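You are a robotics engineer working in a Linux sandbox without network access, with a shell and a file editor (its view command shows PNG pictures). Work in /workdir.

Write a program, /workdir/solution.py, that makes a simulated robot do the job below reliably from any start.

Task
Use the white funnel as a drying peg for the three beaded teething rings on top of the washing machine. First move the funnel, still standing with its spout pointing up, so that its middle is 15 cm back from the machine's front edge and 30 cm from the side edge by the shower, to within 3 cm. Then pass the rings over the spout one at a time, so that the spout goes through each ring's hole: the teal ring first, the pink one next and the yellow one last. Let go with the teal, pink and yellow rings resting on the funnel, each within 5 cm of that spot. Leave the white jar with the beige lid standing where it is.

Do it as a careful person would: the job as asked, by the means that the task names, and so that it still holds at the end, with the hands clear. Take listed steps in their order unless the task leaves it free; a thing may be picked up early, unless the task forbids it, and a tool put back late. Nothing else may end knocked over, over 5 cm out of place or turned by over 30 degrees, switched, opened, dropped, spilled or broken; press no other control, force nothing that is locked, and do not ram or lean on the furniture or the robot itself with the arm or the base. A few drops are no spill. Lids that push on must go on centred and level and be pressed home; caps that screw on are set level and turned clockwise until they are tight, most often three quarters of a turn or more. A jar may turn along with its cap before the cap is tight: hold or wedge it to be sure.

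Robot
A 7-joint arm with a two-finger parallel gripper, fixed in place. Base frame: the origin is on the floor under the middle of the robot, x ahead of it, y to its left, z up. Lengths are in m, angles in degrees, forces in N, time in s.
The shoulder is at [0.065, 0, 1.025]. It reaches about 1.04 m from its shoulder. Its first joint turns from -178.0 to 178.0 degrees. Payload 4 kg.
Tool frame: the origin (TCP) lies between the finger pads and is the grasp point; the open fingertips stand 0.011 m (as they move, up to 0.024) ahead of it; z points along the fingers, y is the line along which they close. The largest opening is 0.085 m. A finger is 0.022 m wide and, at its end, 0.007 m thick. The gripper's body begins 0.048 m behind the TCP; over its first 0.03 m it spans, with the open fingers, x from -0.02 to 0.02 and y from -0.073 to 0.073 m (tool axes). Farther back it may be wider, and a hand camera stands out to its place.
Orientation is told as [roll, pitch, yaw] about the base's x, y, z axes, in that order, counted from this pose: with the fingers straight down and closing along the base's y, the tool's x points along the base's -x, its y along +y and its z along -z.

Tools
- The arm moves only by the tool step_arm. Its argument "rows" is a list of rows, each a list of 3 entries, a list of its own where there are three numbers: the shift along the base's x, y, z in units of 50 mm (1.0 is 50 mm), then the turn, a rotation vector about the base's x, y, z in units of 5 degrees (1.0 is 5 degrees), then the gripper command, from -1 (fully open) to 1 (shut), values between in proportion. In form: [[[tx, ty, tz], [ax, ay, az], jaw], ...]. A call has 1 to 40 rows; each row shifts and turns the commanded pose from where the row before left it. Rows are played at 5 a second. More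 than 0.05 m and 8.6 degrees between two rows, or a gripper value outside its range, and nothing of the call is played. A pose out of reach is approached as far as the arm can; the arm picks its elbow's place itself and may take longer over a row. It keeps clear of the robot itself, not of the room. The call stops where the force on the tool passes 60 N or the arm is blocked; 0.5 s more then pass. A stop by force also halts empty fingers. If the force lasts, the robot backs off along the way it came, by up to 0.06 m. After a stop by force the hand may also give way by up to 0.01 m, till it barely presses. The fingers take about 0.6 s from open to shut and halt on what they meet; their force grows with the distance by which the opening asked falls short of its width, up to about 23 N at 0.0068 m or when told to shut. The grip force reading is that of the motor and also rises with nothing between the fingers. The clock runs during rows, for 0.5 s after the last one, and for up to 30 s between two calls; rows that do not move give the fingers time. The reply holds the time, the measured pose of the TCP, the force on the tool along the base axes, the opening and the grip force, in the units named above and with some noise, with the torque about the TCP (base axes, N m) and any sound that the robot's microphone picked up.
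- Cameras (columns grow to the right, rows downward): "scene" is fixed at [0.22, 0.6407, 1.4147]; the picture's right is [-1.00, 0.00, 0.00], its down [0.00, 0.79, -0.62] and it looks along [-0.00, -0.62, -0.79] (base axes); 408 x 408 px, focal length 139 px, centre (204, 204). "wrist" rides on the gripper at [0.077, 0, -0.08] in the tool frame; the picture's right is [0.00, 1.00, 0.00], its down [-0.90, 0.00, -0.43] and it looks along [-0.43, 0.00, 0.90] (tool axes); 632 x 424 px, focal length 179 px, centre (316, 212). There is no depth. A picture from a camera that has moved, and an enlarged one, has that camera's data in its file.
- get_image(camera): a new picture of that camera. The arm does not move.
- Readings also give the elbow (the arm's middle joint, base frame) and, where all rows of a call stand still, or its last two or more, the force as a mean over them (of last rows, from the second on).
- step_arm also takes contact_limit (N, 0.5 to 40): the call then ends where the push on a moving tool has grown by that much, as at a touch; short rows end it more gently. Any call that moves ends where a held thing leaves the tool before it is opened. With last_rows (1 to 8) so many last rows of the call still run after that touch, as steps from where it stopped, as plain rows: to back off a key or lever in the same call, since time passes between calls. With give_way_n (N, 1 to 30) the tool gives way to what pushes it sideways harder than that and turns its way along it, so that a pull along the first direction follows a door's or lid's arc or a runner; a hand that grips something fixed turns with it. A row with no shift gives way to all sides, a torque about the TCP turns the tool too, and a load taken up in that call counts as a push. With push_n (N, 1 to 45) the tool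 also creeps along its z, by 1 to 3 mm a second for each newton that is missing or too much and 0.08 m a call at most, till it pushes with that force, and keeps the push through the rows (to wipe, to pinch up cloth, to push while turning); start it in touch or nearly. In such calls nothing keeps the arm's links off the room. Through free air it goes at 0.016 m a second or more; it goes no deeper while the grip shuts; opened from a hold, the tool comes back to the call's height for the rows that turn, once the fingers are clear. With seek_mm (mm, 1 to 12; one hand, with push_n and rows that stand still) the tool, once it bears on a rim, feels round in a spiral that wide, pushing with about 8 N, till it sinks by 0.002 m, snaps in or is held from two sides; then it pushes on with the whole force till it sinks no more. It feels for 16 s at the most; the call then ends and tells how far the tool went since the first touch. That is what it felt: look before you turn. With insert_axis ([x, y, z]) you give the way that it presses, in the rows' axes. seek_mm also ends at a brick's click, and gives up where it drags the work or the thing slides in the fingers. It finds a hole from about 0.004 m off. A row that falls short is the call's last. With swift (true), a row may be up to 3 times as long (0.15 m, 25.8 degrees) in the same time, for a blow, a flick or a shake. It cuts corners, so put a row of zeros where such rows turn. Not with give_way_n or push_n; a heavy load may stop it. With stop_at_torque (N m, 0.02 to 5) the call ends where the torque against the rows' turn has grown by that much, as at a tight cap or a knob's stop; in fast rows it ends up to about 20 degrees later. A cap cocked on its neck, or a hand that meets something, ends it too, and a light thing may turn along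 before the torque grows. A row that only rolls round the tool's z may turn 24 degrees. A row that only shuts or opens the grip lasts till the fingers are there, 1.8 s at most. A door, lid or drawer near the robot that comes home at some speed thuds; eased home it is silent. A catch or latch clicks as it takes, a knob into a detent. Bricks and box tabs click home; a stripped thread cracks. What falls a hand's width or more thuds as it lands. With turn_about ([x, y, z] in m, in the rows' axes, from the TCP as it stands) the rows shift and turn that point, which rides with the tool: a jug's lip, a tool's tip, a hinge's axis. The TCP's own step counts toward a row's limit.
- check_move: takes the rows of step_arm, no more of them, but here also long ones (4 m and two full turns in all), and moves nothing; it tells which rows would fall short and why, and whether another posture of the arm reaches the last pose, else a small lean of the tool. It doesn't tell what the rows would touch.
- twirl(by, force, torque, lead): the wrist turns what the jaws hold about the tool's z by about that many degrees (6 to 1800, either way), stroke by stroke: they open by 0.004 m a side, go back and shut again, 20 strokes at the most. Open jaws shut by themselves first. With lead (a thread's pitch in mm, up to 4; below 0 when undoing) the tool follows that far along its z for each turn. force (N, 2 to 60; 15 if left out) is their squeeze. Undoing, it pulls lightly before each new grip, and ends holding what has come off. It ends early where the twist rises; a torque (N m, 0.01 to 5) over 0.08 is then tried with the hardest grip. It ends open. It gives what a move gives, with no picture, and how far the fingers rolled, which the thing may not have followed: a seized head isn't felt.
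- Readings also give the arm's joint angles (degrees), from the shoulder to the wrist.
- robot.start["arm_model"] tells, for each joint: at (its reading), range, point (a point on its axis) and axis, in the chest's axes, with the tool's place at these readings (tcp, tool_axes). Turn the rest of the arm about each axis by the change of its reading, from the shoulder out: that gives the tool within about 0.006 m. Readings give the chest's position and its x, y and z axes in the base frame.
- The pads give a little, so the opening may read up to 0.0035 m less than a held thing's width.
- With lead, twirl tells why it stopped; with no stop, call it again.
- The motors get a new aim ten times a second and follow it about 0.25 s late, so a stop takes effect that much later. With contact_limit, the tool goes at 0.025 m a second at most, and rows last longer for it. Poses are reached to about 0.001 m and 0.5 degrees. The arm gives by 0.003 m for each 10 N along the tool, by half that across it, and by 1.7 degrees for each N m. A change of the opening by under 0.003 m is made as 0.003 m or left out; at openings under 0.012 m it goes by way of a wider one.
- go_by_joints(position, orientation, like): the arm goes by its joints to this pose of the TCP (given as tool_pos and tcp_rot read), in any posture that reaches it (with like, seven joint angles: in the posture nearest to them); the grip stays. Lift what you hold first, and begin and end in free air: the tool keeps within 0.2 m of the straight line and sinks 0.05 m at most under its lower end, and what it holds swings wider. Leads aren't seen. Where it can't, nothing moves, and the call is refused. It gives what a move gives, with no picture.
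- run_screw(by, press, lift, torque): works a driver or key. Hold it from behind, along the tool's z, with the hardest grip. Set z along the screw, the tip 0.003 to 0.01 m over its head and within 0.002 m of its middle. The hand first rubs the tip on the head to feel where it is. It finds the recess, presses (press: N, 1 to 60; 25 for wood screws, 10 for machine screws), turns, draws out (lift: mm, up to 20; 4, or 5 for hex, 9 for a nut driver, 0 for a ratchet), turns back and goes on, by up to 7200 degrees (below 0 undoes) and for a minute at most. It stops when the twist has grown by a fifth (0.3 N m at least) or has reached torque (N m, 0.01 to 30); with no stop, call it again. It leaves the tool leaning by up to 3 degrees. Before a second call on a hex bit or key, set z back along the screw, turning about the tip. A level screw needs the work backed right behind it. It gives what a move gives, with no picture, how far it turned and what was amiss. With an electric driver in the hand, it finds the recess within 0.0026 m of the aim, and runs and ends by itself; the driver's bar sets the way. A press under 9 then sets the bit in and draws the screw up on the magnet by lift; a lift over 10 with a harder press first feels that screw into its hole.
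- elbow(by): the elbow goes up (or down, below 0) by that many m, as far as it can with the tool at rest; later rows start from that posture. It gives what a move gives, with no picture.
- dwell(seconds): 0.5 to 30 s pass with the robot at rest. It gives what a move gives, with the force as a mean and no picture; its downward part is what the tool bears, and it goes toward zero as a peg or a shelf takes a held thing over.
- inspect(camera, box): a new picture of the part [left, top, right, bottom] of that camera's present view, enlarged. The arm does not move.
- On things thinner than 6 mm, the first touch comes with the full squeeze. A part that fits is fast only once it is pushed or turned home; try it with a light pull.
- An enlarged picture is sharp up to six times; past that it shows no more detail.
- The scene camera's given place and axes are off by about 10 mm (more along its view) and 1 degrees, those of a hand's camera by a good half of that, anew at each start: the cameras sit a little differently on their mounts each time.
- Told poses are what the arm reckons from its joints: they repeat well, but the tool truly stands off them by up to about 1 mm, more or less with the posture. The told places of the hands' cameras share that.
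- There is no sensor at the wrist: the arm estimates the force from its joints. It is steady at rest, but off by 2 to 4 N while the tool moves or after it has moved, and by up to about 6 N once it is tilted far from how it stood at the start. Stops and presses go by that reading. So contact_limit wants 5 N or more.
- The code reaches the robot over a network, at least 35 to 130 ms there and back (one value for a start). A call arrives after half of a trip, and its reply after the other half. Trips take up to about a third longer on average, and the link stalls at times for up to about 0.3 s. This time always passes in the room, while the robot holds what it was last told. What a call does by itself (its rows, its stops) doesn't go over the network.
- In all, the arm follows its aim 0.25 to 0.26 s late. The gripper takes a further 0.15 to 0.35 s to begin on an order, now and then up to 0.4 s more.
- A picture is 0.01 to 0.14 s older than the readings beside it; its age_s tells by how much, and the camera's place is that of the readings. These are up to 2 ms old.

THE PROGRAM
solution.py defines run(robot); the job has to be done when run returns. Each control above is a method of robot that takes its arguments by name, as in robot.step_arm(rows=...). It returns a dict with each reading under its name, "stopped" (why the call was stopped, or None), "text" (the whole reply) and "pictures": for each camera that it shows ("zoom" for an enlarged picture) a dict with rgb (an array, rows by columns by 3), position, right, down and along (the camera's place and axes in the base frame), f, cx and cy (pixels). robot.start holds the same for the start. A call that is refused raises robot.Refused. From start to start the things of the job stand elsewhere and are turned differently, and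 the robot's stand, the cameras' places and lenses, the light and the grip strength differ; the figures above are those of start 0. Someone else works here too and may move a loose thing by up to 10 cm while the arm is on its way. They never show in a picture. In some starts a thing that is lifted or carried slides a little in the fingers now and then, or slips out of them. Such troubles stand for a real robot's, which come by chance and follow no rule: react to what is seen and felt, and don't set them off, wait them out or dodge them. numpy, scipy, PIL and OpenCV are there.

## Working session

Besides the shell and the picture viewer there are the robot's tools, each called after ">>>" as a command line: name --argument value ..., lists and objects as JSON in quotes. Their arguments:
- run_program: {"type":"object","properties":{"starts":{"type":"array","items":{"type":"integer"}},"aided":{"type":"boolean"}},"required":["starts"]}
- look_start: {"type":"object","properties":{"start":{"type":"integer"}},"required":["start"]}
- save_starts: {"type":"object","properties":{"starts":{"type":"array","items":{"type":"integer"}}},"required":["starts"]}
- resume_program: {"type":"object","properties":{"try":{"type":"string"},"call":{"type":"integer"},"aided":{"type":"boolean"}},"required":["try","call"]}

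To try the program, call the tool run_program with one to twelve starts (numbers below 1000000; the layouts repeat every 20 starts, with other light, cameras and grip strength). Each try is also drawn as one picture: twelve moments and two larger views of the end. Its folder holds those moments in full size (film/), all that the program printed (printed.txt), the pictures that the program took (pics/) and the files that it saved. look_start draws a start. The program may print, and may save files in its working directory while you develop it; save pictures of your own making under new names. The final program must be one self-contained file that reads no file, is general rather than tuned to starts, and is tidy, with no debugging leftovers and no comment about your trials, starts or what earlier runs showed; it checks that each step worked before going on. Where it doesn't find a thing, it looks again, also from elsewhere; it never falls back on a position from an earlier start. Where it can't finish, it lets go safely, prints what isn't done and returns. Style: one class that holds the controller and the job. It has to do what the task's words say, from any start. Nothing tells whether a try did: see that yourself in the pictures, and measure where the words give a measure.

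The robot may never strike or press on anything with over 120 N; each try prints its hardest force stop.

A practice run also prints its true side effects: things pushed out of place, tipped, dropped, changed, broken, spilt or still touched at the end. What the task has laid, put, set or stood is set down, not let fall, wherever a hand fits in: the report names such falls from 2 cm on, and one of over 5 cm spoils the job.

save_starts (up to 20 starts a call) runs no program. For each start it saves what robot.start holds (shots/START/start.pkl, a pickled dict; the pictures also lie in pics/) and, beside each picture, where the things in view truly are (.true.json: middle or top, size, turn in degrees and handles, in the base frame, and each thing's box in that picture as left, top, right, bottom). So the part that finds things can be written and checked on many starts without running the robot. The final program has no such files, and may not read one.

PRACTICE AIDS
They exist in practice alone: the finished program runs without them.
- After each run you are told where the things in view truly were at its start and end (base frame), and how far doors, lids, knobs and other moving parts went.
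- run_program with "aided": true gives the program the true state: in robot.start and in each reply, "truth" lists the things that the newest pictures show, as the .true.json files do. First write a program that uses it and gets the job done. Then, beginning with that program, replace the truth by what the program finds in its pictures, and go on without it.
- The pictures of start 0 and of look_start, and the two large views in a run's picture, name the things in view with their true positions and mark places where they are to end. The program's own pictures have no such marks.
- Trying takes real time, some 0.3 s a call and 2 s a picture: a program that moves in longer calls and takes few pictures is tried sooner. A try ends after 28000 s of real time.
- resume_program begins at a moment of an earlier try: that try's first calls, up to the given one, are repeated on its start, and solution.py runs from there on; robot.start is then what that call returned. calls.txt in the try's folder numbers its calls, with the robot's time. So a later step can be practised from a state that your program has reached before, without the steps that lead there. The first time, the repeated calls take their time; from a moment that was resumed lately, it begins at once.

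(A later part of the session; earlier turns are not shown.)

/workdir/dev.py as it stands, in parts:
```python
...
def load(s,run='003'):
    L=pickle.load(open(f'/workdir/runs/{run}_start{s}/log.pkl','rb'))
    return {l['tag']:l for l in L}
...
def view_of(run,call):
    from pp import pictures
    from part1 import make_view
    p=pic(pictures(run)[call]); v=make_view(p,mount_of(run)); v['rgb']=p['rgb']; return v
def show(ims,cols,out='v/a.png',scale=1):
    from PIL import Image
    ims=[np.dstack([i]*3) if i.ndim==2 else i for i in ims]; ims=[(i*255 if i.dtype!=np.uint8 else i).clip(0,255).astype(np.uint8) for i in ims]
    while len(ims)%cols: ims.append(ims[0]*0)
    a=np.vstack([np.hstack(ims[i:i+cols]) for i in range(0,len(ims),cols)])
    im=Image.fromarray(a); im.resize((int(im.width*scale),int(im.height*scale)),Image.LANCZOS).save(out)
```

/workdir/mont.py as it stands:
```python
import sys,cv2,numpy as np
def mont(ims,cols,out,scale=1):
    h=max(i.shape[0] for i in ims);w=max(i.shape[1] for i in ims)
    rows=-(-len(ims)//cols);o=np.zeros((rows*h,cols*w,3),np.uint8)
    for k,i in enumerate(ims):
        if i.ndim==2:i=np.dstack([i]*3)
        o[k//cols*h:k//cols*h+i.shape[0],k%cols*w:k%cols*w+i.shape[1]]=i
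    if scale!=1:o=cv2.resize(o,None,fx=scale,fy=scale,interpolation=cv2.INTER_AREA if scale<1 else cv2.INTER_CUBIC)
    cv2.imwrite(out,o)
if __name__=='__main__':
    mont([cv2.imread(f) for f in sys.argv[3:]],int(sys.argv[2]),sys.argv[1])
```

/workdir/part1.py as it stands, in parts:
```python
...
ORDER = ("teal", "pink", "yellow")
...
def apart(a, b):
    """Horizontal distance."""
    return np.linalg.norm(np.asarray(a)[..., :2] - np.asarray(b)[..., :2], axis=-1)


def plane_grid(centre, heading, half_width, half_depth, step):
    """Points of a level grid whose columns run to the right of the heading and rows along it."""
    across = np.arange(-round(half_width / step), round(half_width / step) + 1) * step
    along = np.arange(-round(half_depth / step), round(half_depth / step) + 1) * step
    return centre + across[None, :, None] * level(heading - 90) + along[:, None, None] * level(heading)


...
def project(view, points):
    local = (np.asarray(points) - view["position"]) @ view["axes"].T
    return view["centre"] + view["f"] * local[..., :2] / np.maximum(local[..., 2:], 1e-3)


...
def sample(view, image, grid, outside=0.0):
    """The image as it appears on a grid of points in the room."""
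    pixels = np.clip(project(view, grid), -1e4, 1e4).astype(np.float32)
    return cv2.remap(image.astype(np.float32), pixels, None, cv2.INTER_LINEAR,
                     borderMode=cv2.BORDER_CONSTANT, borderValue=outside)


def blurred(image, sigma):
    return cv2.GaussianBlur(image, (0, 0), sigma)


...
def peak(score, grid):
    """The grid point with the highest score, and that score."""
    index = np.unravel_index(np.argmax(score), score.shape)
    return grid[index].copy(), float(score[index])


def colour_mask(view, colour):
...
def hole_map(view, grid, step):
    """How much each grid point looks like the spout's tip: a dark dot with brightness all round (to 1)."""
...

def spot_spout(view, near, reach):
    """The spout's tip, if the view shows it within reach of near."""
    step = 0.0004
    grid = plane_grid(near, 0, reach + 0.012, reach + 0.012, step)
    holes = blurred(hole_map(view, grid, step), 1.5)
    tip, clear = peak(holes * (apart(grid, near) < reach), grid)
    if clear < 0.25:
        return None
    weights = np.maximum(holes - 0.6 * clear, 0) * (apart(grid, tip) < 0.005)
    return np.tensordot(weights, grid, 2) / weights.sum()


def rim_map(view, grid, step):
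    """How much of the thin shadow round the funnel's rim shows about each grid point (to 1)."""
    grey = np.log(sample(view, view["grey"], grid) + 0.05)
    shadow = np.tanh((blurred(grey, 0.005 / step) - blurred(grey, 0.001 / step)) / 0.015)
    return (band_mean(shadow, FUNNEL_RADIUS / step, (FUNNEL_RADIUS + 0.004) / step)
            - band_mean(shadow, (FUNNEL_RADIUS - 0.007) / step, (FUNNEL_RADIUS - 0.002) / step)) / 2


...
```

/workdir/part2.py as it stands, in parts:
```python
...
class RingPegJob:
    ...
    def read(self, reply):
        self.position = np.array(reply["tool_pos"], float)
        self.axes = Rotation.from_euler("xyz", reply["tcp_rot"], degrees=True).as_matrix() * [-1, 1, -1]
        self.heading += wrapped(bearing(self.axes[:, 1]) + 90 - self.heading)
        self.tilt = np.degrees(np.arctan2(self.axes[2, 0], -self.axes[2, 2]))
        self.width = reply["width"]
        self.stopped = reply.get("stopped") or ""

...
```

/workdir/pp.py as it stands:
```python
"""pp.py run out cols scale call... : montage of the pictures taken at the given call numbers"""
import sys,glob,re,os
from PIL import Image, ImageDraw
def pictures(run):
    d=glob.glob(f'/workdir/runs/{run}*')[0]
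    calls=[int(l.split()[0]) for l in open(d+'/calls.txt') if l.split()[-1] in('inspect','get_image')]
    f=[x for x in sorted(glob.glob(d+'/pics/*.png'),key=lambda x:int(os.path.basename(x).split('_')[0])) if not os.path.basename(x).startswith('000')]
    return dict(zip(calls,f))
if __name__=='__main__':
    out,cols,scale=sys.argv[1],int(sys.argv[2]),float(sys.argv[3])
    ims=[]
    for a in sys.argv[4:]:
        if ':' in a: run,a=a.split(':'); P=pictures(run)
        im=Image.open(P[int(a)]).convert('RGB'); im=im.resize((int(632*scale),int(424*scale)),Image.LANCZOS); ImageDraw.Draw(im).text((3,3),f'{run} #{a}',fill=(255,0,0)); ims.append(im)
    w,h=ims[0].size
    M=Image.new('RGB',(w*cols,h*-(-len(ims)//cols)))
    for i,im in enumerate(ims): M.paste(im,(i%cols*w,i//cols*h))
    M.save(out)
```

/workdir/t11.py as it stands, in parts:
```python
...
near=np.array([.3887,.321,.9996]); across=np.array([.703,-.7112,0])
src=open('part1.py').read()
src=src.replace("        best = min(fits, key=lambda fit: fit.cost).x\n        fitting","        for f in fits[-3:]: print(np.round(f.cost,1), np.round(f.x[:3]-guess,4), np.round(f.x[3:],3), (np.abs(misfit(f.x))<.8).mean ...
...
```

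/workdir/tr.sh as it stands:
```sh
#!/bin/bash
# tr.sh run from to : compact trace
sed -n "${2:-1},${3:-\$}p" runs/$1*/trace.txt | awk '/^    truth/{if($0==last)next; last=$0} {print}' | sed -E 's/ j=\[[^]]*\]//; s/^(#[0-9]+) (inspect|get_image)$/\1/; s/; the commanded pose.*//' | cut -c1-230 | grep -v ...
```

```bash
cd /workdir && f(){ n=$(grep -n '^survey' runs/020_start$1/trace.txt | head -1 | cut -d: -f1); m=$(grep -n '^move_funnel' runs/020_start$1/trace.txt | tail -1 | cut -d: -f1); echo "== $1"; ./tr.sh 020_start$1 $((n-2)) $m | grep -v 'note_things\|best_heading\|survey'| cut -c1-170; }; f 108; f 102
```

```text
== 108
spot_funnel() -> ([0.5735, 0.1419, 0.975], 1.228)
funnel_target() -> ([0.4624, 0.3238, 0.975], 0.03053)
#9 t=18.1 n=0 [0.534, 0.1208, 1.0664] [-0.1, 20.0, -152.8] F[-0.6, 2.1, -1.3] w=0.0853 g=0.0  
#10 t=19.1 n=2 [0.533, 0.1215, 1.0479] [-0.1, 20.0, -153.3] F[-0.4, 0.8, 1.3] w=0.0853 g=0.1  
spot_spout([0.5735, 0.1419, 0.975], 0.04) -> [0.5726, 0.1419, 0.975]
funnel_target() -> ([0.4624, 0.3238, 0.975], 0.03155)
#13 t=21.2 n=6 [0.5676, 0.1397, 1.0147] [-0.1, 20.0, -153.2] F[-0.5, 2.4, 0.5] w=0.0453 g=0.0  
spot_spout([0.5726, 0.1419, 0.975], 0.008) -> None
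move_funnel() -> None
#15 t=22.3 n=2 [0.5674, 0.1396, 1.0375] [0.4, 20.1, -152.6] F[-0.2, 2.5, -1.6] w=0.0453 g=0.1  
#16 t=24.9 n=10 [0.3562, 0.2166, 1.1795] [0.0, 19.8, -134.7] F[-0.5, 1.5, -0.5] w=0.0853 g=0.1  
spot_funnel() -> ([0.5583, 0.2203, 0.975], 1.205)
funnel_target() -> ([0.4624, 0.3238, 0.975], 0.03053)
#18 t=27.0 n=0 [0.5202, 0.1966, 1.0666] [0.0, 19.7, -148.7] F[-0.2, 1.3, 0.3] w=0.0853 g=0.0  
#19 t=28.0 n=2 [0.5202, 0.1963, 1.0478] [-0.1, 20.2, -148.8] F[-1.0, 1.4, 0.1] w=0.0853 g=0.0  
spot_spout([0.5583, 0.2203, 0.975], 0.04) -> [0.5577, 0.2193, 0.975]
funnel_target() -> ([0.4624, 0.3238, 0.975], 0.03226)
#22 t=30.1 n=6 [0.5521, 0.2161, 1.0147] [-0.1, 20.2, -148.8] F[-1.2, 2.9, 0.3] w=0.0453 g=0.1  
spot_spout([0.5577, 0.2193, 0.975], 0.008) -> None
move_funnel() -> None
#24 t=31.2 n=2 [0.5523, 0.2164, 1.0372] [-0.1, 20.2, -148.8] F[-0.9, 1.2, 0.2] w=0.0453 g=0.0  
#25 t=33.9 n=10 [0.3569, 0.2171, 1.1801] [0.1, 20.0, -134.7] F[0.0, 2.4, 0.2] w=0.0853 g=0.0  
spot_funnel() -> ([0.5583, 0.2203, 0.975], 1.194)
funnel_target() -> ([0.4624, 0.3238, 0.975], 0.03053)
#27 t=36.0 n=0 [0.5202, 0.1965, 1.0668] [0.1, 19.9, -148.7] F[-0.8, 2.4, -0.4] w=0.0853 g=0.0  
#28 t=37.0 n=2 [0.52, 0.1968, 1.0475] [0.2, 20.0, -148.7] F[-1.6, 2.6, -0.4] w=0.0853 g=0.1  
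spot_spout([0.5583, 0.2203, 0.975], 0.04) -> [0.5574, 0.2194, 0.975]
funnel_target() -> ([0.4624, 0.3238, 0.975], 0.03053)
#31 t=39.2 n=6 [0.5524, 0.2163, 1.0146] [-0.3, 19.8, -148.8] F[-0.6, 1.8, -0.4] w=0.0453 g=0.0  
spot_spout([0.5574, 0.2194, 0.975], 0.008) -> None
move_funnel() -> None
#33 t=40.3 n=2 [0.5517, 0.2163, 1.0372] [0.1, 20.1, -148.7] F[-1.4, 2.4, -0.3] w=0.0453 g=0.0  
#34 t=42.9 n=10 [0.3575, 0.2172, 1.1802] [-0.2, 20.3, -134.7] F[0.1, 1.9, -0.2] w=0.0853 g=0.1  
spot_funnel() -> ([0.559, 0.2196, 0.975], 1.216)
funnel_target() -> ([0.4624, 0.3238, 0.975], 0.03053)
#36 t=45.1 n=0 [0.5208, 0.1958, 1.0669] [-0.2, 20.1, -149.0] F[-0.6, 2.1, -1.4] w=0.0853 g=0.0  
#37 t=46.1 n=2 [0.5203, 0.1958, 1.0469] [0.0, 19.7, -148.4] F[-1.9, 1.7, 0.3] w=0.0853 g=0.0  
spot_spout([0.559, 0.2196, 0.975], 0.04) -> [0.5575, 0.2192, 0.975]
funnel_target() -> ([0.4624, 0.3238, 0.975], 0.03053)
#40 t=48.3 n=6 [0.552, 0.2168, 1.0151] [0.1, 20.2, -148.7] F[-1.0, 1.9, 0.1] w=0.0453 g=0.1  
spot_spout([0.5575, 0.2192, 0.975], 0.008) -> [0.5573, 0.2202, 0.975]
#42 t=51.6 n=9c [0.5531, 0.2164, 0.9604] [0.1, 20.2, -149.2] F[-0.1, 0.5, 0.6] w=0.0453 g=0.0  
spot_spout([0.5573, 0.2202, 0.975], 0.008) -> [0.557, 0.2201, 0.975]
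#44 t=53.5 n=3 [0.5531, 0.2164, 0.9605] [0.1, 20.2, -149.2] F[-0.3, 0.3, 0.7] w=0.017 g=32.4  
#45 t=54.7 n=3 [0.5531, 0.2164, 0.9605] [0.1, 20.2, -149.2] F[-0.3, 0.3, 0.6] w=0.017 g=32.4  
funnel_route([0.4624, 0.3238, 0.975]) -> (0.008, [0.5097, 0.2719, 0.975])
#46 t=55.7 n=2 [0.5519, 0.2174, 0.9679] [0.2, 19.7, -148.7] F[-0.2, 3.5, 0.1] w=0.017 g=33.0  
#47 t=57.7 n=7 [0.504, 0.2681, 0.9676] [-0.4, 20.1, -148.9] F[-0.7, 2.4, -0.5] w=0.017 g=33.0  
#48 t=59.7 n=7 [0.4567, 0.3211, 0.9688] [0.0, 20.1, -148.8] F[-0.1, 1.2, -1.6] w=0.017 g=32.5  
#49 t=60.9 n=3c [0.4571, 0.3211, 0.9606] [0.0, 20.2, -148.8] F[-1.8, 1.2, 1.8] w=0.017 g=32.9  
#50 t=62.5 n=3 [0.4572, 0.3213, 0.9594] [0.2, 19.7, -148.8] F[-0.9, 2.8, -0.4] w=0.0453 g=0.1  
#51 t=63.7 n=3 [0.4572, 0.3213, 0.9594] [0.2, 19.7, -148.8] F[-0.7, 2.9, -0.5] w=0.0453 g=0.1  
move_funnel() -> None
== 102
spot_funnel() -> ([0.6209, 0.1367, 0.975], 0.853)
funnel_target() -> ([0.4627, 0.3232, 0.975], 0.04282)
#10 t=18.8 n=0 [0.5806, 0.1164, 1.0672] [0.0, 19.8, -154.6] F[-0.9, 0.6, 0.9] w=0.0851 g=0.0  
#11 t=19.7 n=2 [0.5801, 0.1181, 1.0463] [0.1, 20.2, -154.5] F[-2.0, 0.0, 0.4] w=0.0851 g=0.0  
spot_spout([0.6209, 0.1367, 0.975], 0.04) -> [0.6206, 0.1374, 0.975]
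funnel_target() -> ([0.4627, 0.3232, 0.975], 0.04379)
#14 t=21.8 n=6 [0.6158, 0.1341, 1.0158] [0.0, 20.0, -154.2] F[-2.2, -0.9, -0.9] w=0.0453 g=0.0  
#15 t=22.7 n=2 [0.6155, 0.1349, 1.0146] [0.0, 20.0, -154.7] F[-1.9, -0.3, -0.6] w=0.0453 g=0.0  
spot_spout([0.6206, 0.1374, 0.975], 0.008) -> None
move_funnel() -> None
#17 t=23.8 n=2 [0.6154, 0.135, 1.0374] [0.0, 20.1, -154.7] F[-3.2, 1.3, -0.6] w=0.0453 g=0.1  
#18 t=26.7 n=12 [0.3551, 0.2183, 1.1793] [-0.2, 19.8, -135.8] F[-0.4, -1.4, 0.4] w=0.0851 g=0.0  
spot_funnel() -> ([0.55, 0.1793, 0.975], 1.193)
funnel_target() -> ([0.4627, 0.3232, 0.975], 0.04282)
#20 t=28.9 n=0 [0.5112, 0.1568, 1.0673] [0.1, 20.2, -150.4] F[-2.0, 1.6, 1.2] w=0.0851 g=0.2  
#21 t=29.9 n=2 [0.5109, 0.1567, 1.0466] [0.1, 19.7, -150.4] F[-2.0, 0.2, -0.9] w=0.0851 g=0.0  
spot_spout([0.55, 0.1793, 0.975], 0.04) -> [0.5499, 0.18, 0.975]
funnel_target() -> ([0.4627, 0.3232, 0.975], 0.04379)
#24 t=31.9 n=6 [0.5446, 0.1769, 1.0152] [-0.4, 20.1, -151.0] F[-2.0, 0.4, -0.8] w=0.0453 g=0.2  
spot_spout([0.5499, 0.18, 0.975], 0.008) -> [0.5497, 0.1796, 0.975]
#26 t=35.3 n=9c [0.5444, 0.1768, 0.9592] [-0.1, 20.0, -150.6] F[-2.3, 0.6, 0.0] w=0.0453 g=0.0  
spot_spout([0.5497, 0.1796, 0.975], 0.008) -> [0.5501, 0.1798, 0.975]
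#28 t=37.1 n=3 [0.5444, 0.1772, 0.9595] [0.3, 20.0, -150.1] F[-1.9, 0.5, 0.7] w=0.0173 g=39.2  
#29 t=38.3 n=3 [0.5444, 0.1772, 0.9595] [0.3, 20.0, -150.1] F[-1.9, 0.5, 0.8] w=0.0173 g=39.3  
funnel_route([0.4627, 0.3232, 0.975]) -> (0.008, [0.5064, 0.2515, 0.975])
#30 t=39.3 n=2 [0.5457, 0.1766, 0.9686] [-0.2, 20.1, -150.8] F[-2.1, 1.6, -0.5] w=0.0173 g=39.8  
#31 t=41.6 n=9 [0.5007, 0.2489, 0.9677] [-0.2, 20.0, -150.3] F[-0.9, 1.3, -0.4] w=0.0173 g=40.1  
#32 t=43.8 n=8 [0.4572, 0.3197, 0.9681] [0.3, 19.9, -150.7] F[-1.3, 1.6, -0.9] w=0.0173 g=39.6  
#33 t=45.0 n=3c [0.4575, 0.3198, 0.9599] [0.3, 19.9, -150.8] F[-1.1, 1.0, 0.2] w=0.0173 g=40.5  
#34 t=46.7 n=3 [0.4576, 0.3202, 0.9599] [0.0, 20.0, -150.9] F[-1.4, -0.8, 0.2] w=0.0453 g=0.1  
#35 t=47.9 n=3 [0.4576, 0.3201, 0.96] [0.0, 20.0, -150.9] F[-1.3, -0.8, 0.2] w=0.0453 g=0.0  
move_funnel() -> None
```

```bash
cd /workdir && for s in 106 109 110; do grep -n -A0 '^spot_funnel\|^spot_spout' runs/020_start$s/trace.txt | head -6 | cut -c1-120; echo; done; python3 pp.py v/a.png 2 0.9 020_start108:20 23 41 43
```

```text
13:spot_funnel() -> ([0.4165, 0.1785, 0.975], 1.008)
--
21:spot_spout([0.4165, 0.1785, 0.975], 0.04) -> [0.4166, 0.1789, 0.975]
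--
27:spot_spout([0.4166, 0.1789, 0.975], 0.008) -> None
--

12:spot_funnel() -> ([0.4894, 0.1839, 0.975], 1.294)
--
20:spot_spout([0.4894, 0.1839, 0.975], 0.04) -> [0.489, 0.1834, 0.975]
--
26:spot_spout([0.489, 0.1834, 0.975], 0.008) -> None
--

12:spot_funnel() -> ([0.619, 0.2212, 0.975], 1.161)
--
22:spot_spout([0.619, 0.2212, 0.975], 0.04) -> [0.6188, 0.2218, 0.975]
--
29:spot_spout([0.6188, 0.2218, 0.975], 0.008) -> None
--
```

View /workdir/v/a.png

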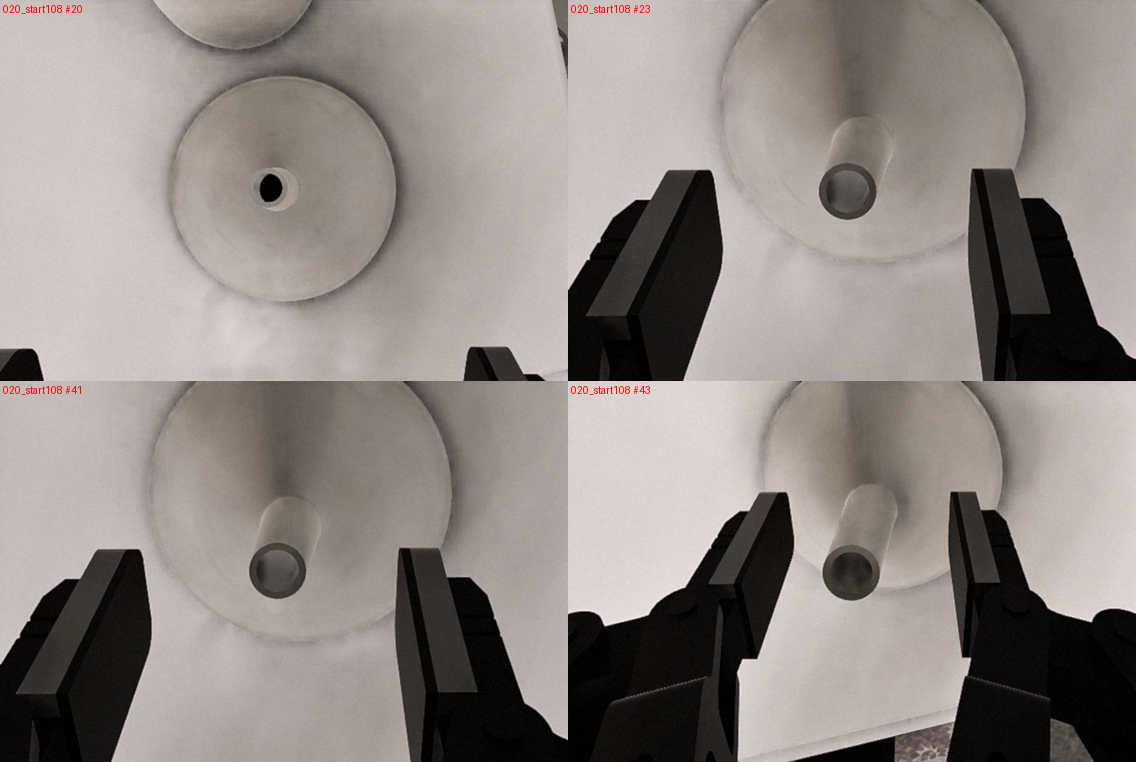

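```bash
cd /workdir && export OMP_NUM_THREADS=1 OPENBLAS_NUM_THREADS=1 && cat > t20.py <<'E'
from dev import *
from part1 import *
import re,glob,pickle
from multiprocessing import Pool
def cases():
    for d in sorted(glob.glob('runs/0[12][0-9]*')):
        run=d.split('/')[-1]; call=0
        if run[:3] in ('015','016','017','018','019'): continue
        L=open(d+'/trace.txt').read().split('\n')
        for i,l in enumerate(L):
            m=re.match(r'#(\d+)',l)
            if m: call=int(m.group(1))
            k=re.match(r'spot_spout\((\[.*?\]), (.*?)\) -> (.*)',l)
            if k:
                near=np.array(eval(k.group(1))); nxt=[x for x in L[i:] if x.startswith('spot_funnel')]
                there=k.group(3)!='None' or bool(nxt and apart(eval(re.search(r'\[.*?\]',nxt[0]).group(0)),near)<.004)
                yield run,call,near,float(k.group(2)),there,k.group(3)!='None'
def f(c):
    run,call,near,reach,there,found=c
    v=view_of(run,call); step=.0004
    grid=plane_grid(near,0,reach+.012,reach+.012,step)
    holes=blurred(hole_map(v,grid,step),1.5); tip,clear=peak(holes*(apart(grid,near)<reach),grid)
    return c,clear,v['position'][2],sample(v,v['grey'],plane_grid(near,0,.016,.016,step))
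R=Pool().map(f,list(cases())); pickle.dump(R,open('spouts.pkl','wb'))
for reach in (.008,.012,.04):
    for there in (True,False):
        a=sorted(r[1] for r in R if r[0][3]==reach and r[0][4]==there)
        print(reach,there,len(a),np.round(a[:14],2),np.round(a[-3:],2))
low=sorted([r for r in R if r[0][4]],key=lambda r:r[1])[:30]+[r for r in R if not r[0][4]][:20]
print([(r[0][0],r[0][1],r[0][3]) for r in low[:8]])
show([r[3]/1.1 for r in low],10,scale=1.5)
E
python3 t20.py
```

```text
0.008 True 126 [0.03 0.03 0.04 0.04 0.04 0.04 0.05 0.05 0.05 0.05 0.05 0.05 0.06 0.06] [0.66 0.67 0.67]
0.008 False 10 [ 0.   -0.    0.    0.    0.01  0.01  0.01  0.02  0.03  0.06] [0.02 0.03 0.06]
0.012 True 149 [0.4  0.41 0.44 0.44 0.47 0.48 0.49 0.54 0.55 0.55 0.55 0.55 0.56 0.56] [0.77 0.77 0.77]
0.012 False 4 [0.   0.11 0.14 0.16] [0.11 0.14 0.16]
0.04 True 249 [0.34 0.35 0.35 0.48 0.5  0.61 0.61 0.61 0.62 0.62 0.62 0.63 0.63 0.64] [0.76 0.76 0.78]
0.04 False 1 [0.19] [0.19]
[('012_start40', 206, 0.008), ('012_start40', 108, 0.008), ('012_start40', 165, 0.008), ('012_start40', 132, 0.008), ('012_start40', 246, 0.008), ('012_start40', 124, 0.008), ('012_start40', 148, 0.008), ('012_start40', 140, 0.008)]
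```

View /workdir/v/a.png

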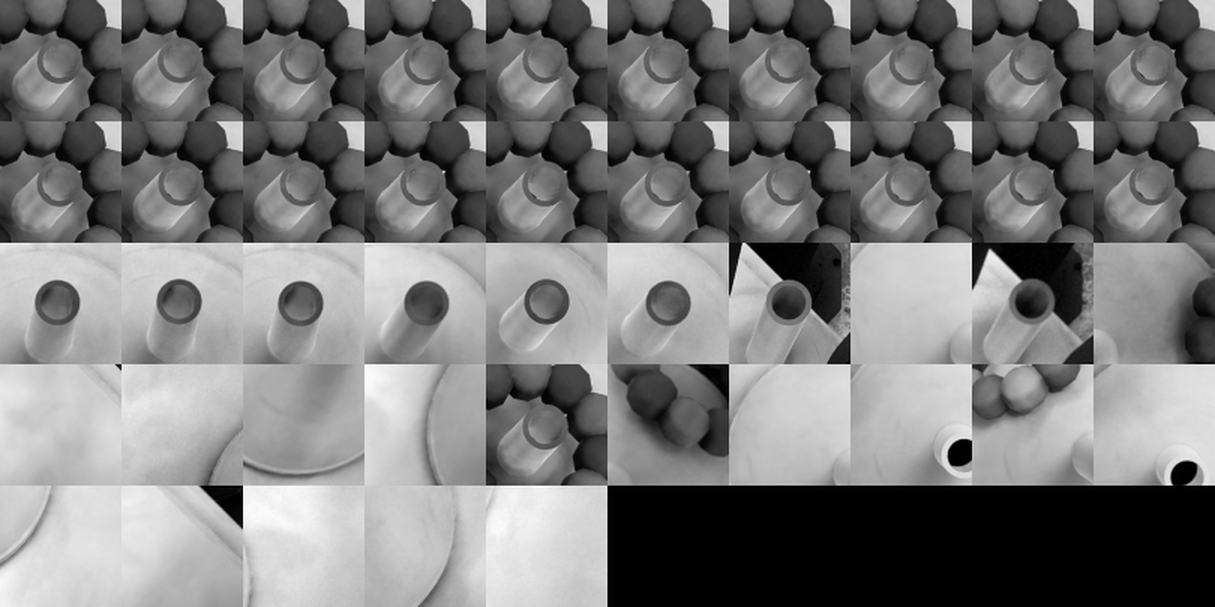

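```bash
cd /workdir && export OMP_NUM_THREADS=1 OPENBLAS_NUM_THREADS=1 && cat > t21.py <<'E'
from dev import *
from part1 import *
import re,glob,pickle
from multiprocessing import Pool
def circle_map(view, grid, step, inner=0.0038, outer=0.0064):
    grey = blurred(np.log(sample(view, view["grey"], grid) + 0.05), 0.0003 / step)
    down, right = np.gradient(grey, step)
    edges = (right + 1j * down) ** 2 / (right ** 2 + down ** 2 + SOFT ** 2)
    span = np.arange(-int(outer / step) - 1, int(outer / step) + 2) * step
    spoke = span[None, :] + 1j * span[:, None]
    band = (np.abs(spoke) >= inner) & (np.abs(spoke) <= outer)
    kernel = band * np.exp(2j * np.angle(spoke)) / band.sum()
    return cv2.filter2D(edges.real, -1, kernel.real) + cv2.filter2D(edges.imag, -1, kernel.imag)
def f(r):
    (run,call,near,reach,there,found),old=r[:2]
    v=view_of(run,call); step=.00025
    grid=plane_grid(near,0,reach+.012,reach+.012,step)
    tip,clear=peak(circle_map(v,grid,step)*(apart(grid,near)<reach),grid)
    o=spot_spout(v,near,reach)
    L=open(f'runs/{run}/trace.txt').read().split('\n'); i=[k for k,l in enumerate(L) if l.startswith(f'#{call} ')][0]
    m=re.search(r'funn(\[.*?\])/(\d+)',L[i+1]); t=np.array(eval(m.group(1))) if m and m.group(2)=='0' else None
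    return r[0],old,clear,tip,o,t
import sys
for SOFT in (30,80):
    R=Pool().map(f,pickle.load(open('spouts.pkl','rb')))
    print('SOFT',SOFT)
    for reach in (.008,.012,.04):
        for there in (True,False):
            a=sorted(r[2] for r in R if r[0][3]==reach and r[0][4]==there)
            print(reach,there,len(a),np.round(a[:10],2),np.round(a[-3:],2))
        e=np.array([[apart(r[3],r[5]),apart(r[4],r[5]),apart(r[3],r[4])] for r in R if r[0][3]==reach and r[4] is not None and r[5] is not None])*1000
        print('   err new, old, diff: median',np.median(e,0).round(2),'max',e.max(0).round(2))
E
python3 t21.py
```

```text
SOFT 30
0.008 True 126 [0.52 0.54 0.55 0.55 0.56 0.56 0.56 0.57 0.57 0.58] [0.97 0.97 0.98]
0.008 False 10 [0.06 0.1  0.12 0.13 0.13 0.14 0.14 0.18 0.2  0.56] [0.18 0.2  0.56]
   err new, old, diff: median [0.56 0.67 0.28] max [1.47 1.62 1.38]
0.012 True 149 [0.48 0.57 0.59 0.64 0.66 0.68 0.68 0.68 0.68 0.69] [0.93 0.93 0.96]
0.012 False 4 [0.17 0.18 0.22 0.68] [0.18 0.22 0.68]
   err new, old, diff: median [0.7  0.83 0.7 ] max [1.95 2.34 1.85]
0.04 True 249 [0.62 0.65 0.69 0.7  0.71 0.71 0.72 0.72 0.73 0.73] [0.94 0.94 0.96]
0.04 False 1 [0.54] [0.54]
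   err new, old, diff: median [0.75 0.78 0.63] max [39.52  3.11 36.45]
SOFT 80
0.008 True 126 [0.45 0.46 0.46 0.46 0.47 0.48 0.48 0.48 0.49 0.49] [0.92 0.93 0.93]
0.008 False 10 [0.01 0.02 0.05 0.06 0.06 0.11 0.13 0.14 0.15 0.49] [0.14 0.15 0.49]
   err new, old, diff: median [0.56 0.67 0.29] max [1.47 1.62 1.47]
0.012 True 149 [0.43 0.48 0.49 0.53 0.55 0.57 0.59 0.59 0.59 0.6 ] [0.86 0.87 0.88]
0.012 False 4 [0.1  0.13 0.16 0.57] [0.13 0.16 0.57]
   err new, old, diff: median [0.67 0.83 0.76] max [1.95 2.34 1.85]
0.04 True 249 [0.5  0.53 0.53 0.55 0.56 0.57 0.58 0.59 0.59 0.6 ] [0.88 0.88 0.89]
0.04 False 1 [0.37] [0.37]
   err new, old, diff: median [0.72 0.78 0.73] max [39.52  3.11 36.45]
```

```bash
cd /workdir && export OMP_NUM_THREADS=1 OPENBLAS_NUM_THREADS=1 && python3 - <<'E'
s=open('t21.py').read()
s=s.replace("for SOFT in (30,80):","for SOFT in (30,):")
s+='''
odd=[r for r in R if (not r[0][4] and r[2]>.4) or (r[4] is not None and apart(r[3],r[4])>.003)]
ims=[]
for r in odd:
    print(r[0],round(r[1],2),round(r[2],2),r[3],r[4],r[5])
    v=view_of(*r[0][:2]); im=v['rgb'].copy(); cv2.circle(im,tuple(project(v,r[3]).round().astype(int).tolist()),4,(255,0,0),-1); ims.append(im)
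show(ims,2,scale=.8)
'''
open('t21.py','w').write(s)
E
python3 t21.py | tail -6
```

```text
   err new, old, diff: median [0.75 0.78 0.63] max [39.52  3.11 36.45]
('012_start40', 262, array([0.5172, 0.3803, 0.975 ]), 0.008, False, False) 0.06 0.56 [0.51795 0.3808  0.975  ] None [0.518 0.38  0.912]
('012_start43', 54, array([0.4976, 0.3566, 0.975 ]), 0.04, True, True) 0.35 0.62 [0.5076  0.33985 0.975  ] [0.51212972 0.37601771 0.97500004] [0.513 0.379 0.912]
('012_start46', 52, array([0.3924, 0.3237, 0.975 ]), 0.04, False, False) 0.19 0.54 [0.4129 0.3457 0.975 ] None [0.412 0.345 0.912]
('013_start46', 48, array([0.3933, 0.3242, 0.975 ]), 0.012, False, False) 0.11 0.68 [0.3833 0.3262 0.975 ] None [0.407 0.3   0.912]
('020_start102', 122, array([0.4606, 0.3226, 0.975 ]), 0.012, True, True) 0.4 0.48 [0.4701 0.3286 0.975 ] [0.46155739 0.32140451 0.97500005] None
```

View /workdir/v/a.png

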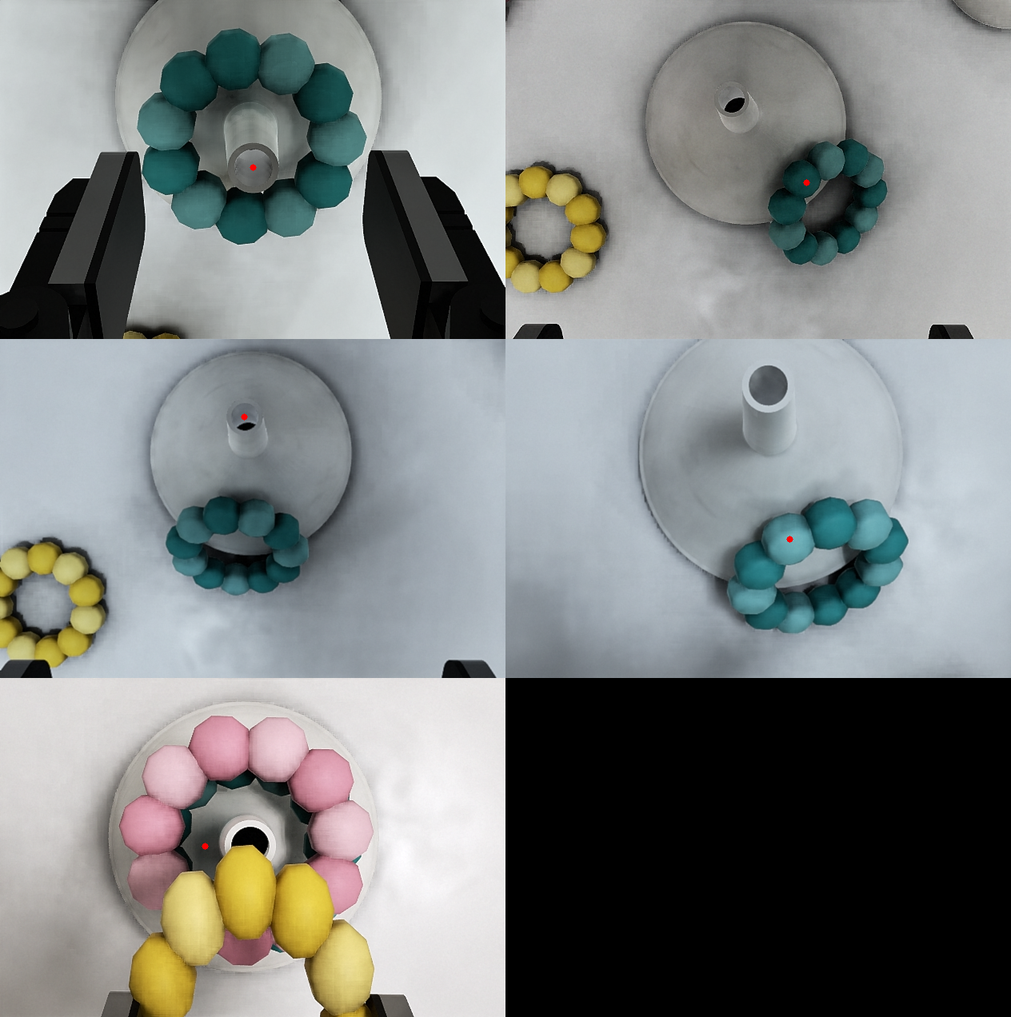

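```bash
cd /workdir && export OMP_NUM_THREADS=1 OPENBLAS_NUM_THREADS=1 && cat > t21.py <<'E'
from dev import *
from part1 import *
import re,glob,pickle
from multiprocessing import Pool
def circle_map(view, grid, step, inner=0.0038, outer=0.0064):
    grey = blurred(np.log(sample(view, view["grey"], grid) + 0.05), 0.0003 / step)
    beads = sample(view, np.any([colour_mask(view, colour) for colour in ORDER], 0), grid)
    down, right = np.gradient(grey, step)
    edges = (right + 1j * down) ** 2 / (right ** 2 + down ** 2 + 30 ** 2) * (blurred(beads, 0.001 / step) < 0.1)
    span = np.arange(-int(outer / step) - 1, int(outer / step) + 2) * step
    spoke = span[None, :] + 1j * span[:, None]
    band = (np.abs(spoke) >= inner) & (np.abs(spoke) <= outer)
    kernel = band * np.exp(2j * np.angle(spoke)) / band.sum()
    return cv2.filter2D(edges.real, -1, kernel.real) + cv2.filter2D(edges.imag, -1, kernel.imag)
def f(r):
    (run,call,near,reach,there,found),old=r[:2]
    v=view_of(run,call); step=.00025
    grid=plane_grid(near,0,reach+.012,reach+.012,step)
    C=circle_map(v,grid,step)*(apart(grid,near)<reach)
    tip,clear=peak(C,grid); second=(C*(apart(grid,tip)>.004)).max()
    o=spot_spout(v,near,reach)
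    L=open(f'runs/{run}/trace.txt').read().split('\n'); i=[k for k,l in enumerate(L) if l.startswith(f'#{call} ')][0]
    m=re.search(r'funn(\[.*?\])/(\d+)',L[i+1]); t=np.array(eval(m.group(1))) if m and m.group(2)=='0' else None
    if t is not None: there=apart(t,near)<reach
    return (run,call,near,reach,there),old,clear,tip,o,t,second,cv2.getRectSubPix(v['rgb'],(160,160),tuple(project(v,near).tolist()))
R=Pool().map(f,pickle.load(open('spouts.pkl','rb')))
for reach in (.008,.012,.04):
    for there in (True,False):
        a=sorted(r[2] for r in R if r[0][3]==reach and r[0][4]==there)
        print(reach,there,len(a),np.round(a[:10],2),np.round(a[-3:],2))
    e=np.array([[apart(r[3],r[5]),apart(r[4],r[5]),apart(r[3],r[4])] for r in R if r[0][3]==reach and r[4] is not None and r[5] is not None])*1000
    print('   err new, old, diff: median',np.median(e,0).round(2),'max',e.max(0).round(2),'second',np.sort([r[6] for r in R if r[0][3]==reach])[-4:].round(2))
    print('   max diff',max(apart(r[3],r[4]) for r in R if r[0][3]==reach and r[4] is not None))
low=sorted([r for r in R if r[0][3]==.012 and r[0][0][:3] in('014','020')],key=lambda r:r[2])[:16]+sorted([r for r in R if r[0][3]==.008 and r[0][4] and r[0][0]!='012_start40'],key=lambda r:r[2])[:8]+sorted([r for r in R if r[0][3]==.04 and r[0][4]],key=lambda r:r[2])[:8]
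print([round(r[2],2) for r in low])
show([r[7] for r in low],8)
E
python3 t21.py
```

```text
0.008 True 127 [0.43 0.46 0.48 0.48 0.48 0.49 0.49 0.49 0.49 0.49] [0.97 0.97 0.98]
0.008 False 9 [0.06 0.1  0.12 0.13 0.13 0.14 0.14 0.18 0.2 ] [0.14 0.18 0.2 ]
   err new, old, diff: median [0.56 0.67 0.28] max [1.47 1.62 1.38] second [0.32 0.32 0.33 0.34]
   max diff 0.0013755579758660001
0.012 True 148 [0.47 0.51 0.53 0.54 0.6  0.6  0.6  0.6  0.6  0.6 ] [0.92 0.93 0.96]
0.012 False 5 [0.17 0.18 0.22 0.25 0.68] [0.22 0.25 0.68]
   err new, old, diff: median [0.76 0.83 0.67] max [1.95 2.34 1.6 ] second [0.44 0.44 0.46 0.49]
   max diff 0.0015999775656684115
0.04 True 250 [0.53 0.54 0.65 0.69 0.7  0.71 0.71 0.72 0.72 0.73] [0.94 0.94 0.96]
0.04 False 0 [] []
   err new, old, diff: median [0.75 0.78 0.63] max [1.99 3.11 2.3 ] second [0.49 0.51 0.58 0.6 ]
   max diff 0.0022972536864467913
[0.47, 0.51, 0.53, 0.54, 0.6, 0.6, 0.6, 0.6, 0.6, 0.62, 0.62, 0.62, 0.63, 0.64, 0.65, 0.65, 0.68, 0.7, 0.7, 0.7, 0.71, 0.72, 0.74, 0.74, 0.53, 0.54, 0.65, 0.69, 0.7, 0.71, 0.71, 0.72]
```

View /workdir/v/a.png

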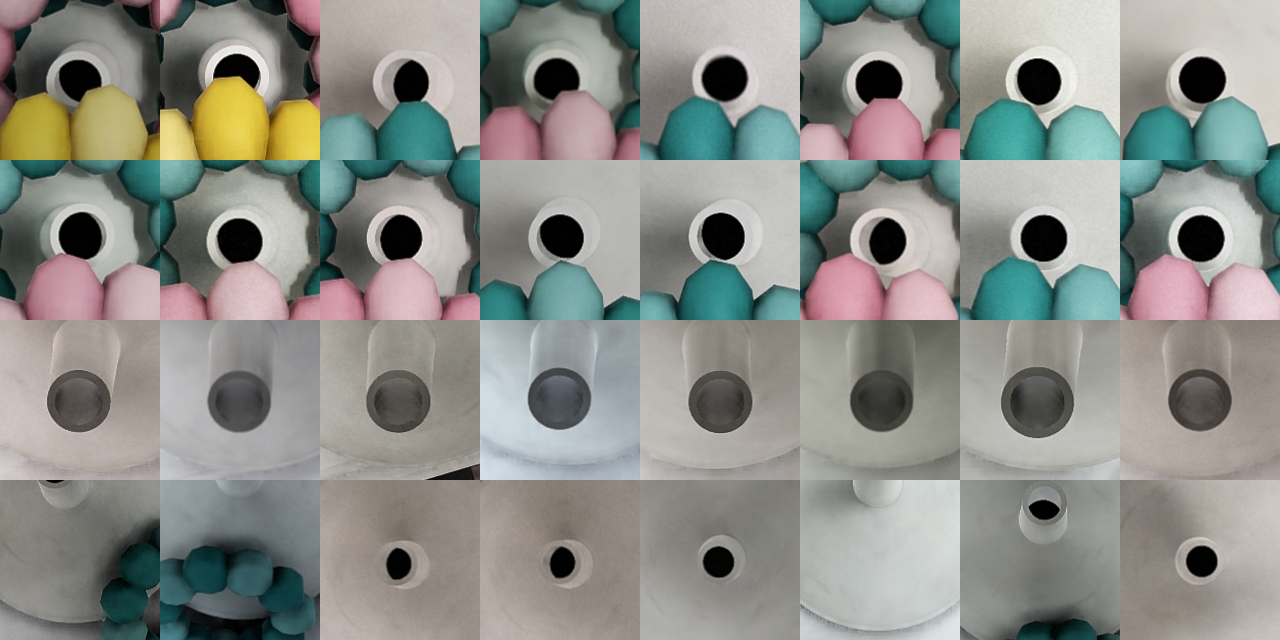

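```bash
cd /workdir && export OMP_NUM_THREADS=1 OPENBLAS_NUM_THREADS=1 && python3 - <<'E'
s=open('part1.py').read()
def rep(a,b):
    global s
    assert s.count(a)==1,(s.count(a),a)
    s=s.replace(a,b)
i=s.index('def spot_spout'); j=s.index('def rim_map')
s=s[:i]+'''def circle_map(view, grid, step):
    """How much of the two circular edges of the spout's tip shows about each grid point (to 1)."""
    beads = sample(view, np.any([colour_mask(view, colour) for colour in ORDER], 0), grid)
    down, right = np.gradient(blurred(np.log(sample(view, view["grey"], grid) + 0.05), 0.0003 / step), step)
    edges = (right + 1j * down) ** 2 / (right ** 2 + down ** 2 + 900) * (blurred(beads, 0.001 / step) < 0.1)
    span = np.arange(-round(0.007 / step), round(0.007 / step) + 1) * step
    spokes = span[None, :] + 1j * span[:, None]
    band = (np.abs(spokes) >= 0.0038) & (np.abs(spokes) <= 0.0064)
    kernel = band * np.exp(2j * np.angle(spokes)) / band.sum()
    return cv2.filter2D(edges.real, -1, kernel.real) + cv2.filter2D(edges.imag, -1, kernel.imag)


def spot_spout(view, near, reach):
    """The spout's tip, if the view shows it within reach of near."""
    step = 0.0003
    grid = plane_grid(near, 0, reach + 0.012, reach + 0.012, step)
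    score = circle_map(view, grid, step) + blurred(np.maximum(hole_map(view, grid, step), 0), 0.0006 / step)
    tip, clear = peak(score * (apart(grid, near) < reach), grid)
    return tip if clear > 0.65 else None


'''+s[j:]
open('part1.py','w').write(s)
E
cat > t22.py <<'E'
from dev import *
from part1 import *
import re,glob,pickle,time,part1_v2
from multiprocessing import Pool
def f(r):
    (run,call,near,reach,there,found),old=r[:2]
    v=view_of(run,call); step=.0003
    t0=time.time(); n=spot_spout(v,near,reach); dt=time.time()-t0
    grid=plane_grid(near,0,reach+.012,reach+.012,step)
    C=(circle_map(v,grid,step)+blurred(np.maximum(hole_map(v,grid,step),0),2))*(apart(grid,near)<reach)
    tip,clear=peak(C,grid); second=(C*(apart(grid,tip)>.005)).max()
    o=part1_v2.spot_spout(v,near,reach)
    L=open(f'runs/{run}/trace.txt').read().split('\n'); i=[k for k,l in enumerate(L) if l.startswith(f'#{call} ')][0]
    m=re.search(r'funn(\[.*?\])/(\d+)',L[i+1]); t=np.array(eval(m.group(1))) if m and m.group(2)=='0' else None
    if t is not None: there=apart(t,near)<reach+.001
    return (run,call,near,reach,there),old,clear,tip,o,t,second,dt
R=Pool().map(f,[r for r in pickle.load(open('spouts.pkl','rb')) if not (r[0][0]=='012_start40' and r[0][3]==.008)])
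for reach in (.008,.012,.04):
    for there in (True,False):
        a=sorted(r[2] for r in R if r[0][3]==reach and r[0][4]==there)
        print(reach,there,len(a),np.round(a[:10],2),np.round(a[-3:],2))
    e=np.array([[apart(r[3],r[5]),apart(r[4],r[5]),apart(r[3],r[4])] for r in R if r[0][3]==reach and r[4] is not None and r[5] is not None])*1000
    print('   err new, old, diff: median',np.median(e,0).round(2),'max',e.max(0).round(2),'second',np.sort([r[6] for r in R if r[0][3]==reach])[-4:].round(2),max(r[7] for r in R if r[0][3]==reach))
E
python3 t22.py
```

```text
0.008 True 104 [1.   1.02 1.03 1.03 1.04 1.05 1.06 1.06 1.07 1.07] [1.62 1.63 1.63]
0.008 False 9 [0.06 0.1  0.12 0.13 0.13 0.14 0.14 0.18 0.22] [0.14 0.18 0.22]
   err new, old, diff: median [0.61 0.7  0.25] max [1.53 1.62 1.15] second [0.28 0.3  0.31 0.32] 0.01369929313659668
0.012 True 149 [0.89 0.9  1.01 1.09 1.09 1.11 1.15 1.2  1.22 1.22] [1.66 1.66 1.67]
0.012 False 4 [0.17 0.25 0.29 0.35] [0.25 0.29 0.35]
   err new, old, diff: median [0.7  0.83 0.44] max [1.73 2.34 1.5 ] second [0.54 0.58 0.59 0.59] 0.016244888305664062
0.04 True 250 [0.69 0.8  1.05 1.08 1.13 1.24 1.29 1.31 1.33 1.36] [1.69 1.69 1.72]
0.04 False 0 [] []
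   err new, old, diff: median [0.71 0.78 0.4 ] max [1.82 3.11 2.03] second [0.68 0.69 0.7  0.73] 0.047794342041015625
```

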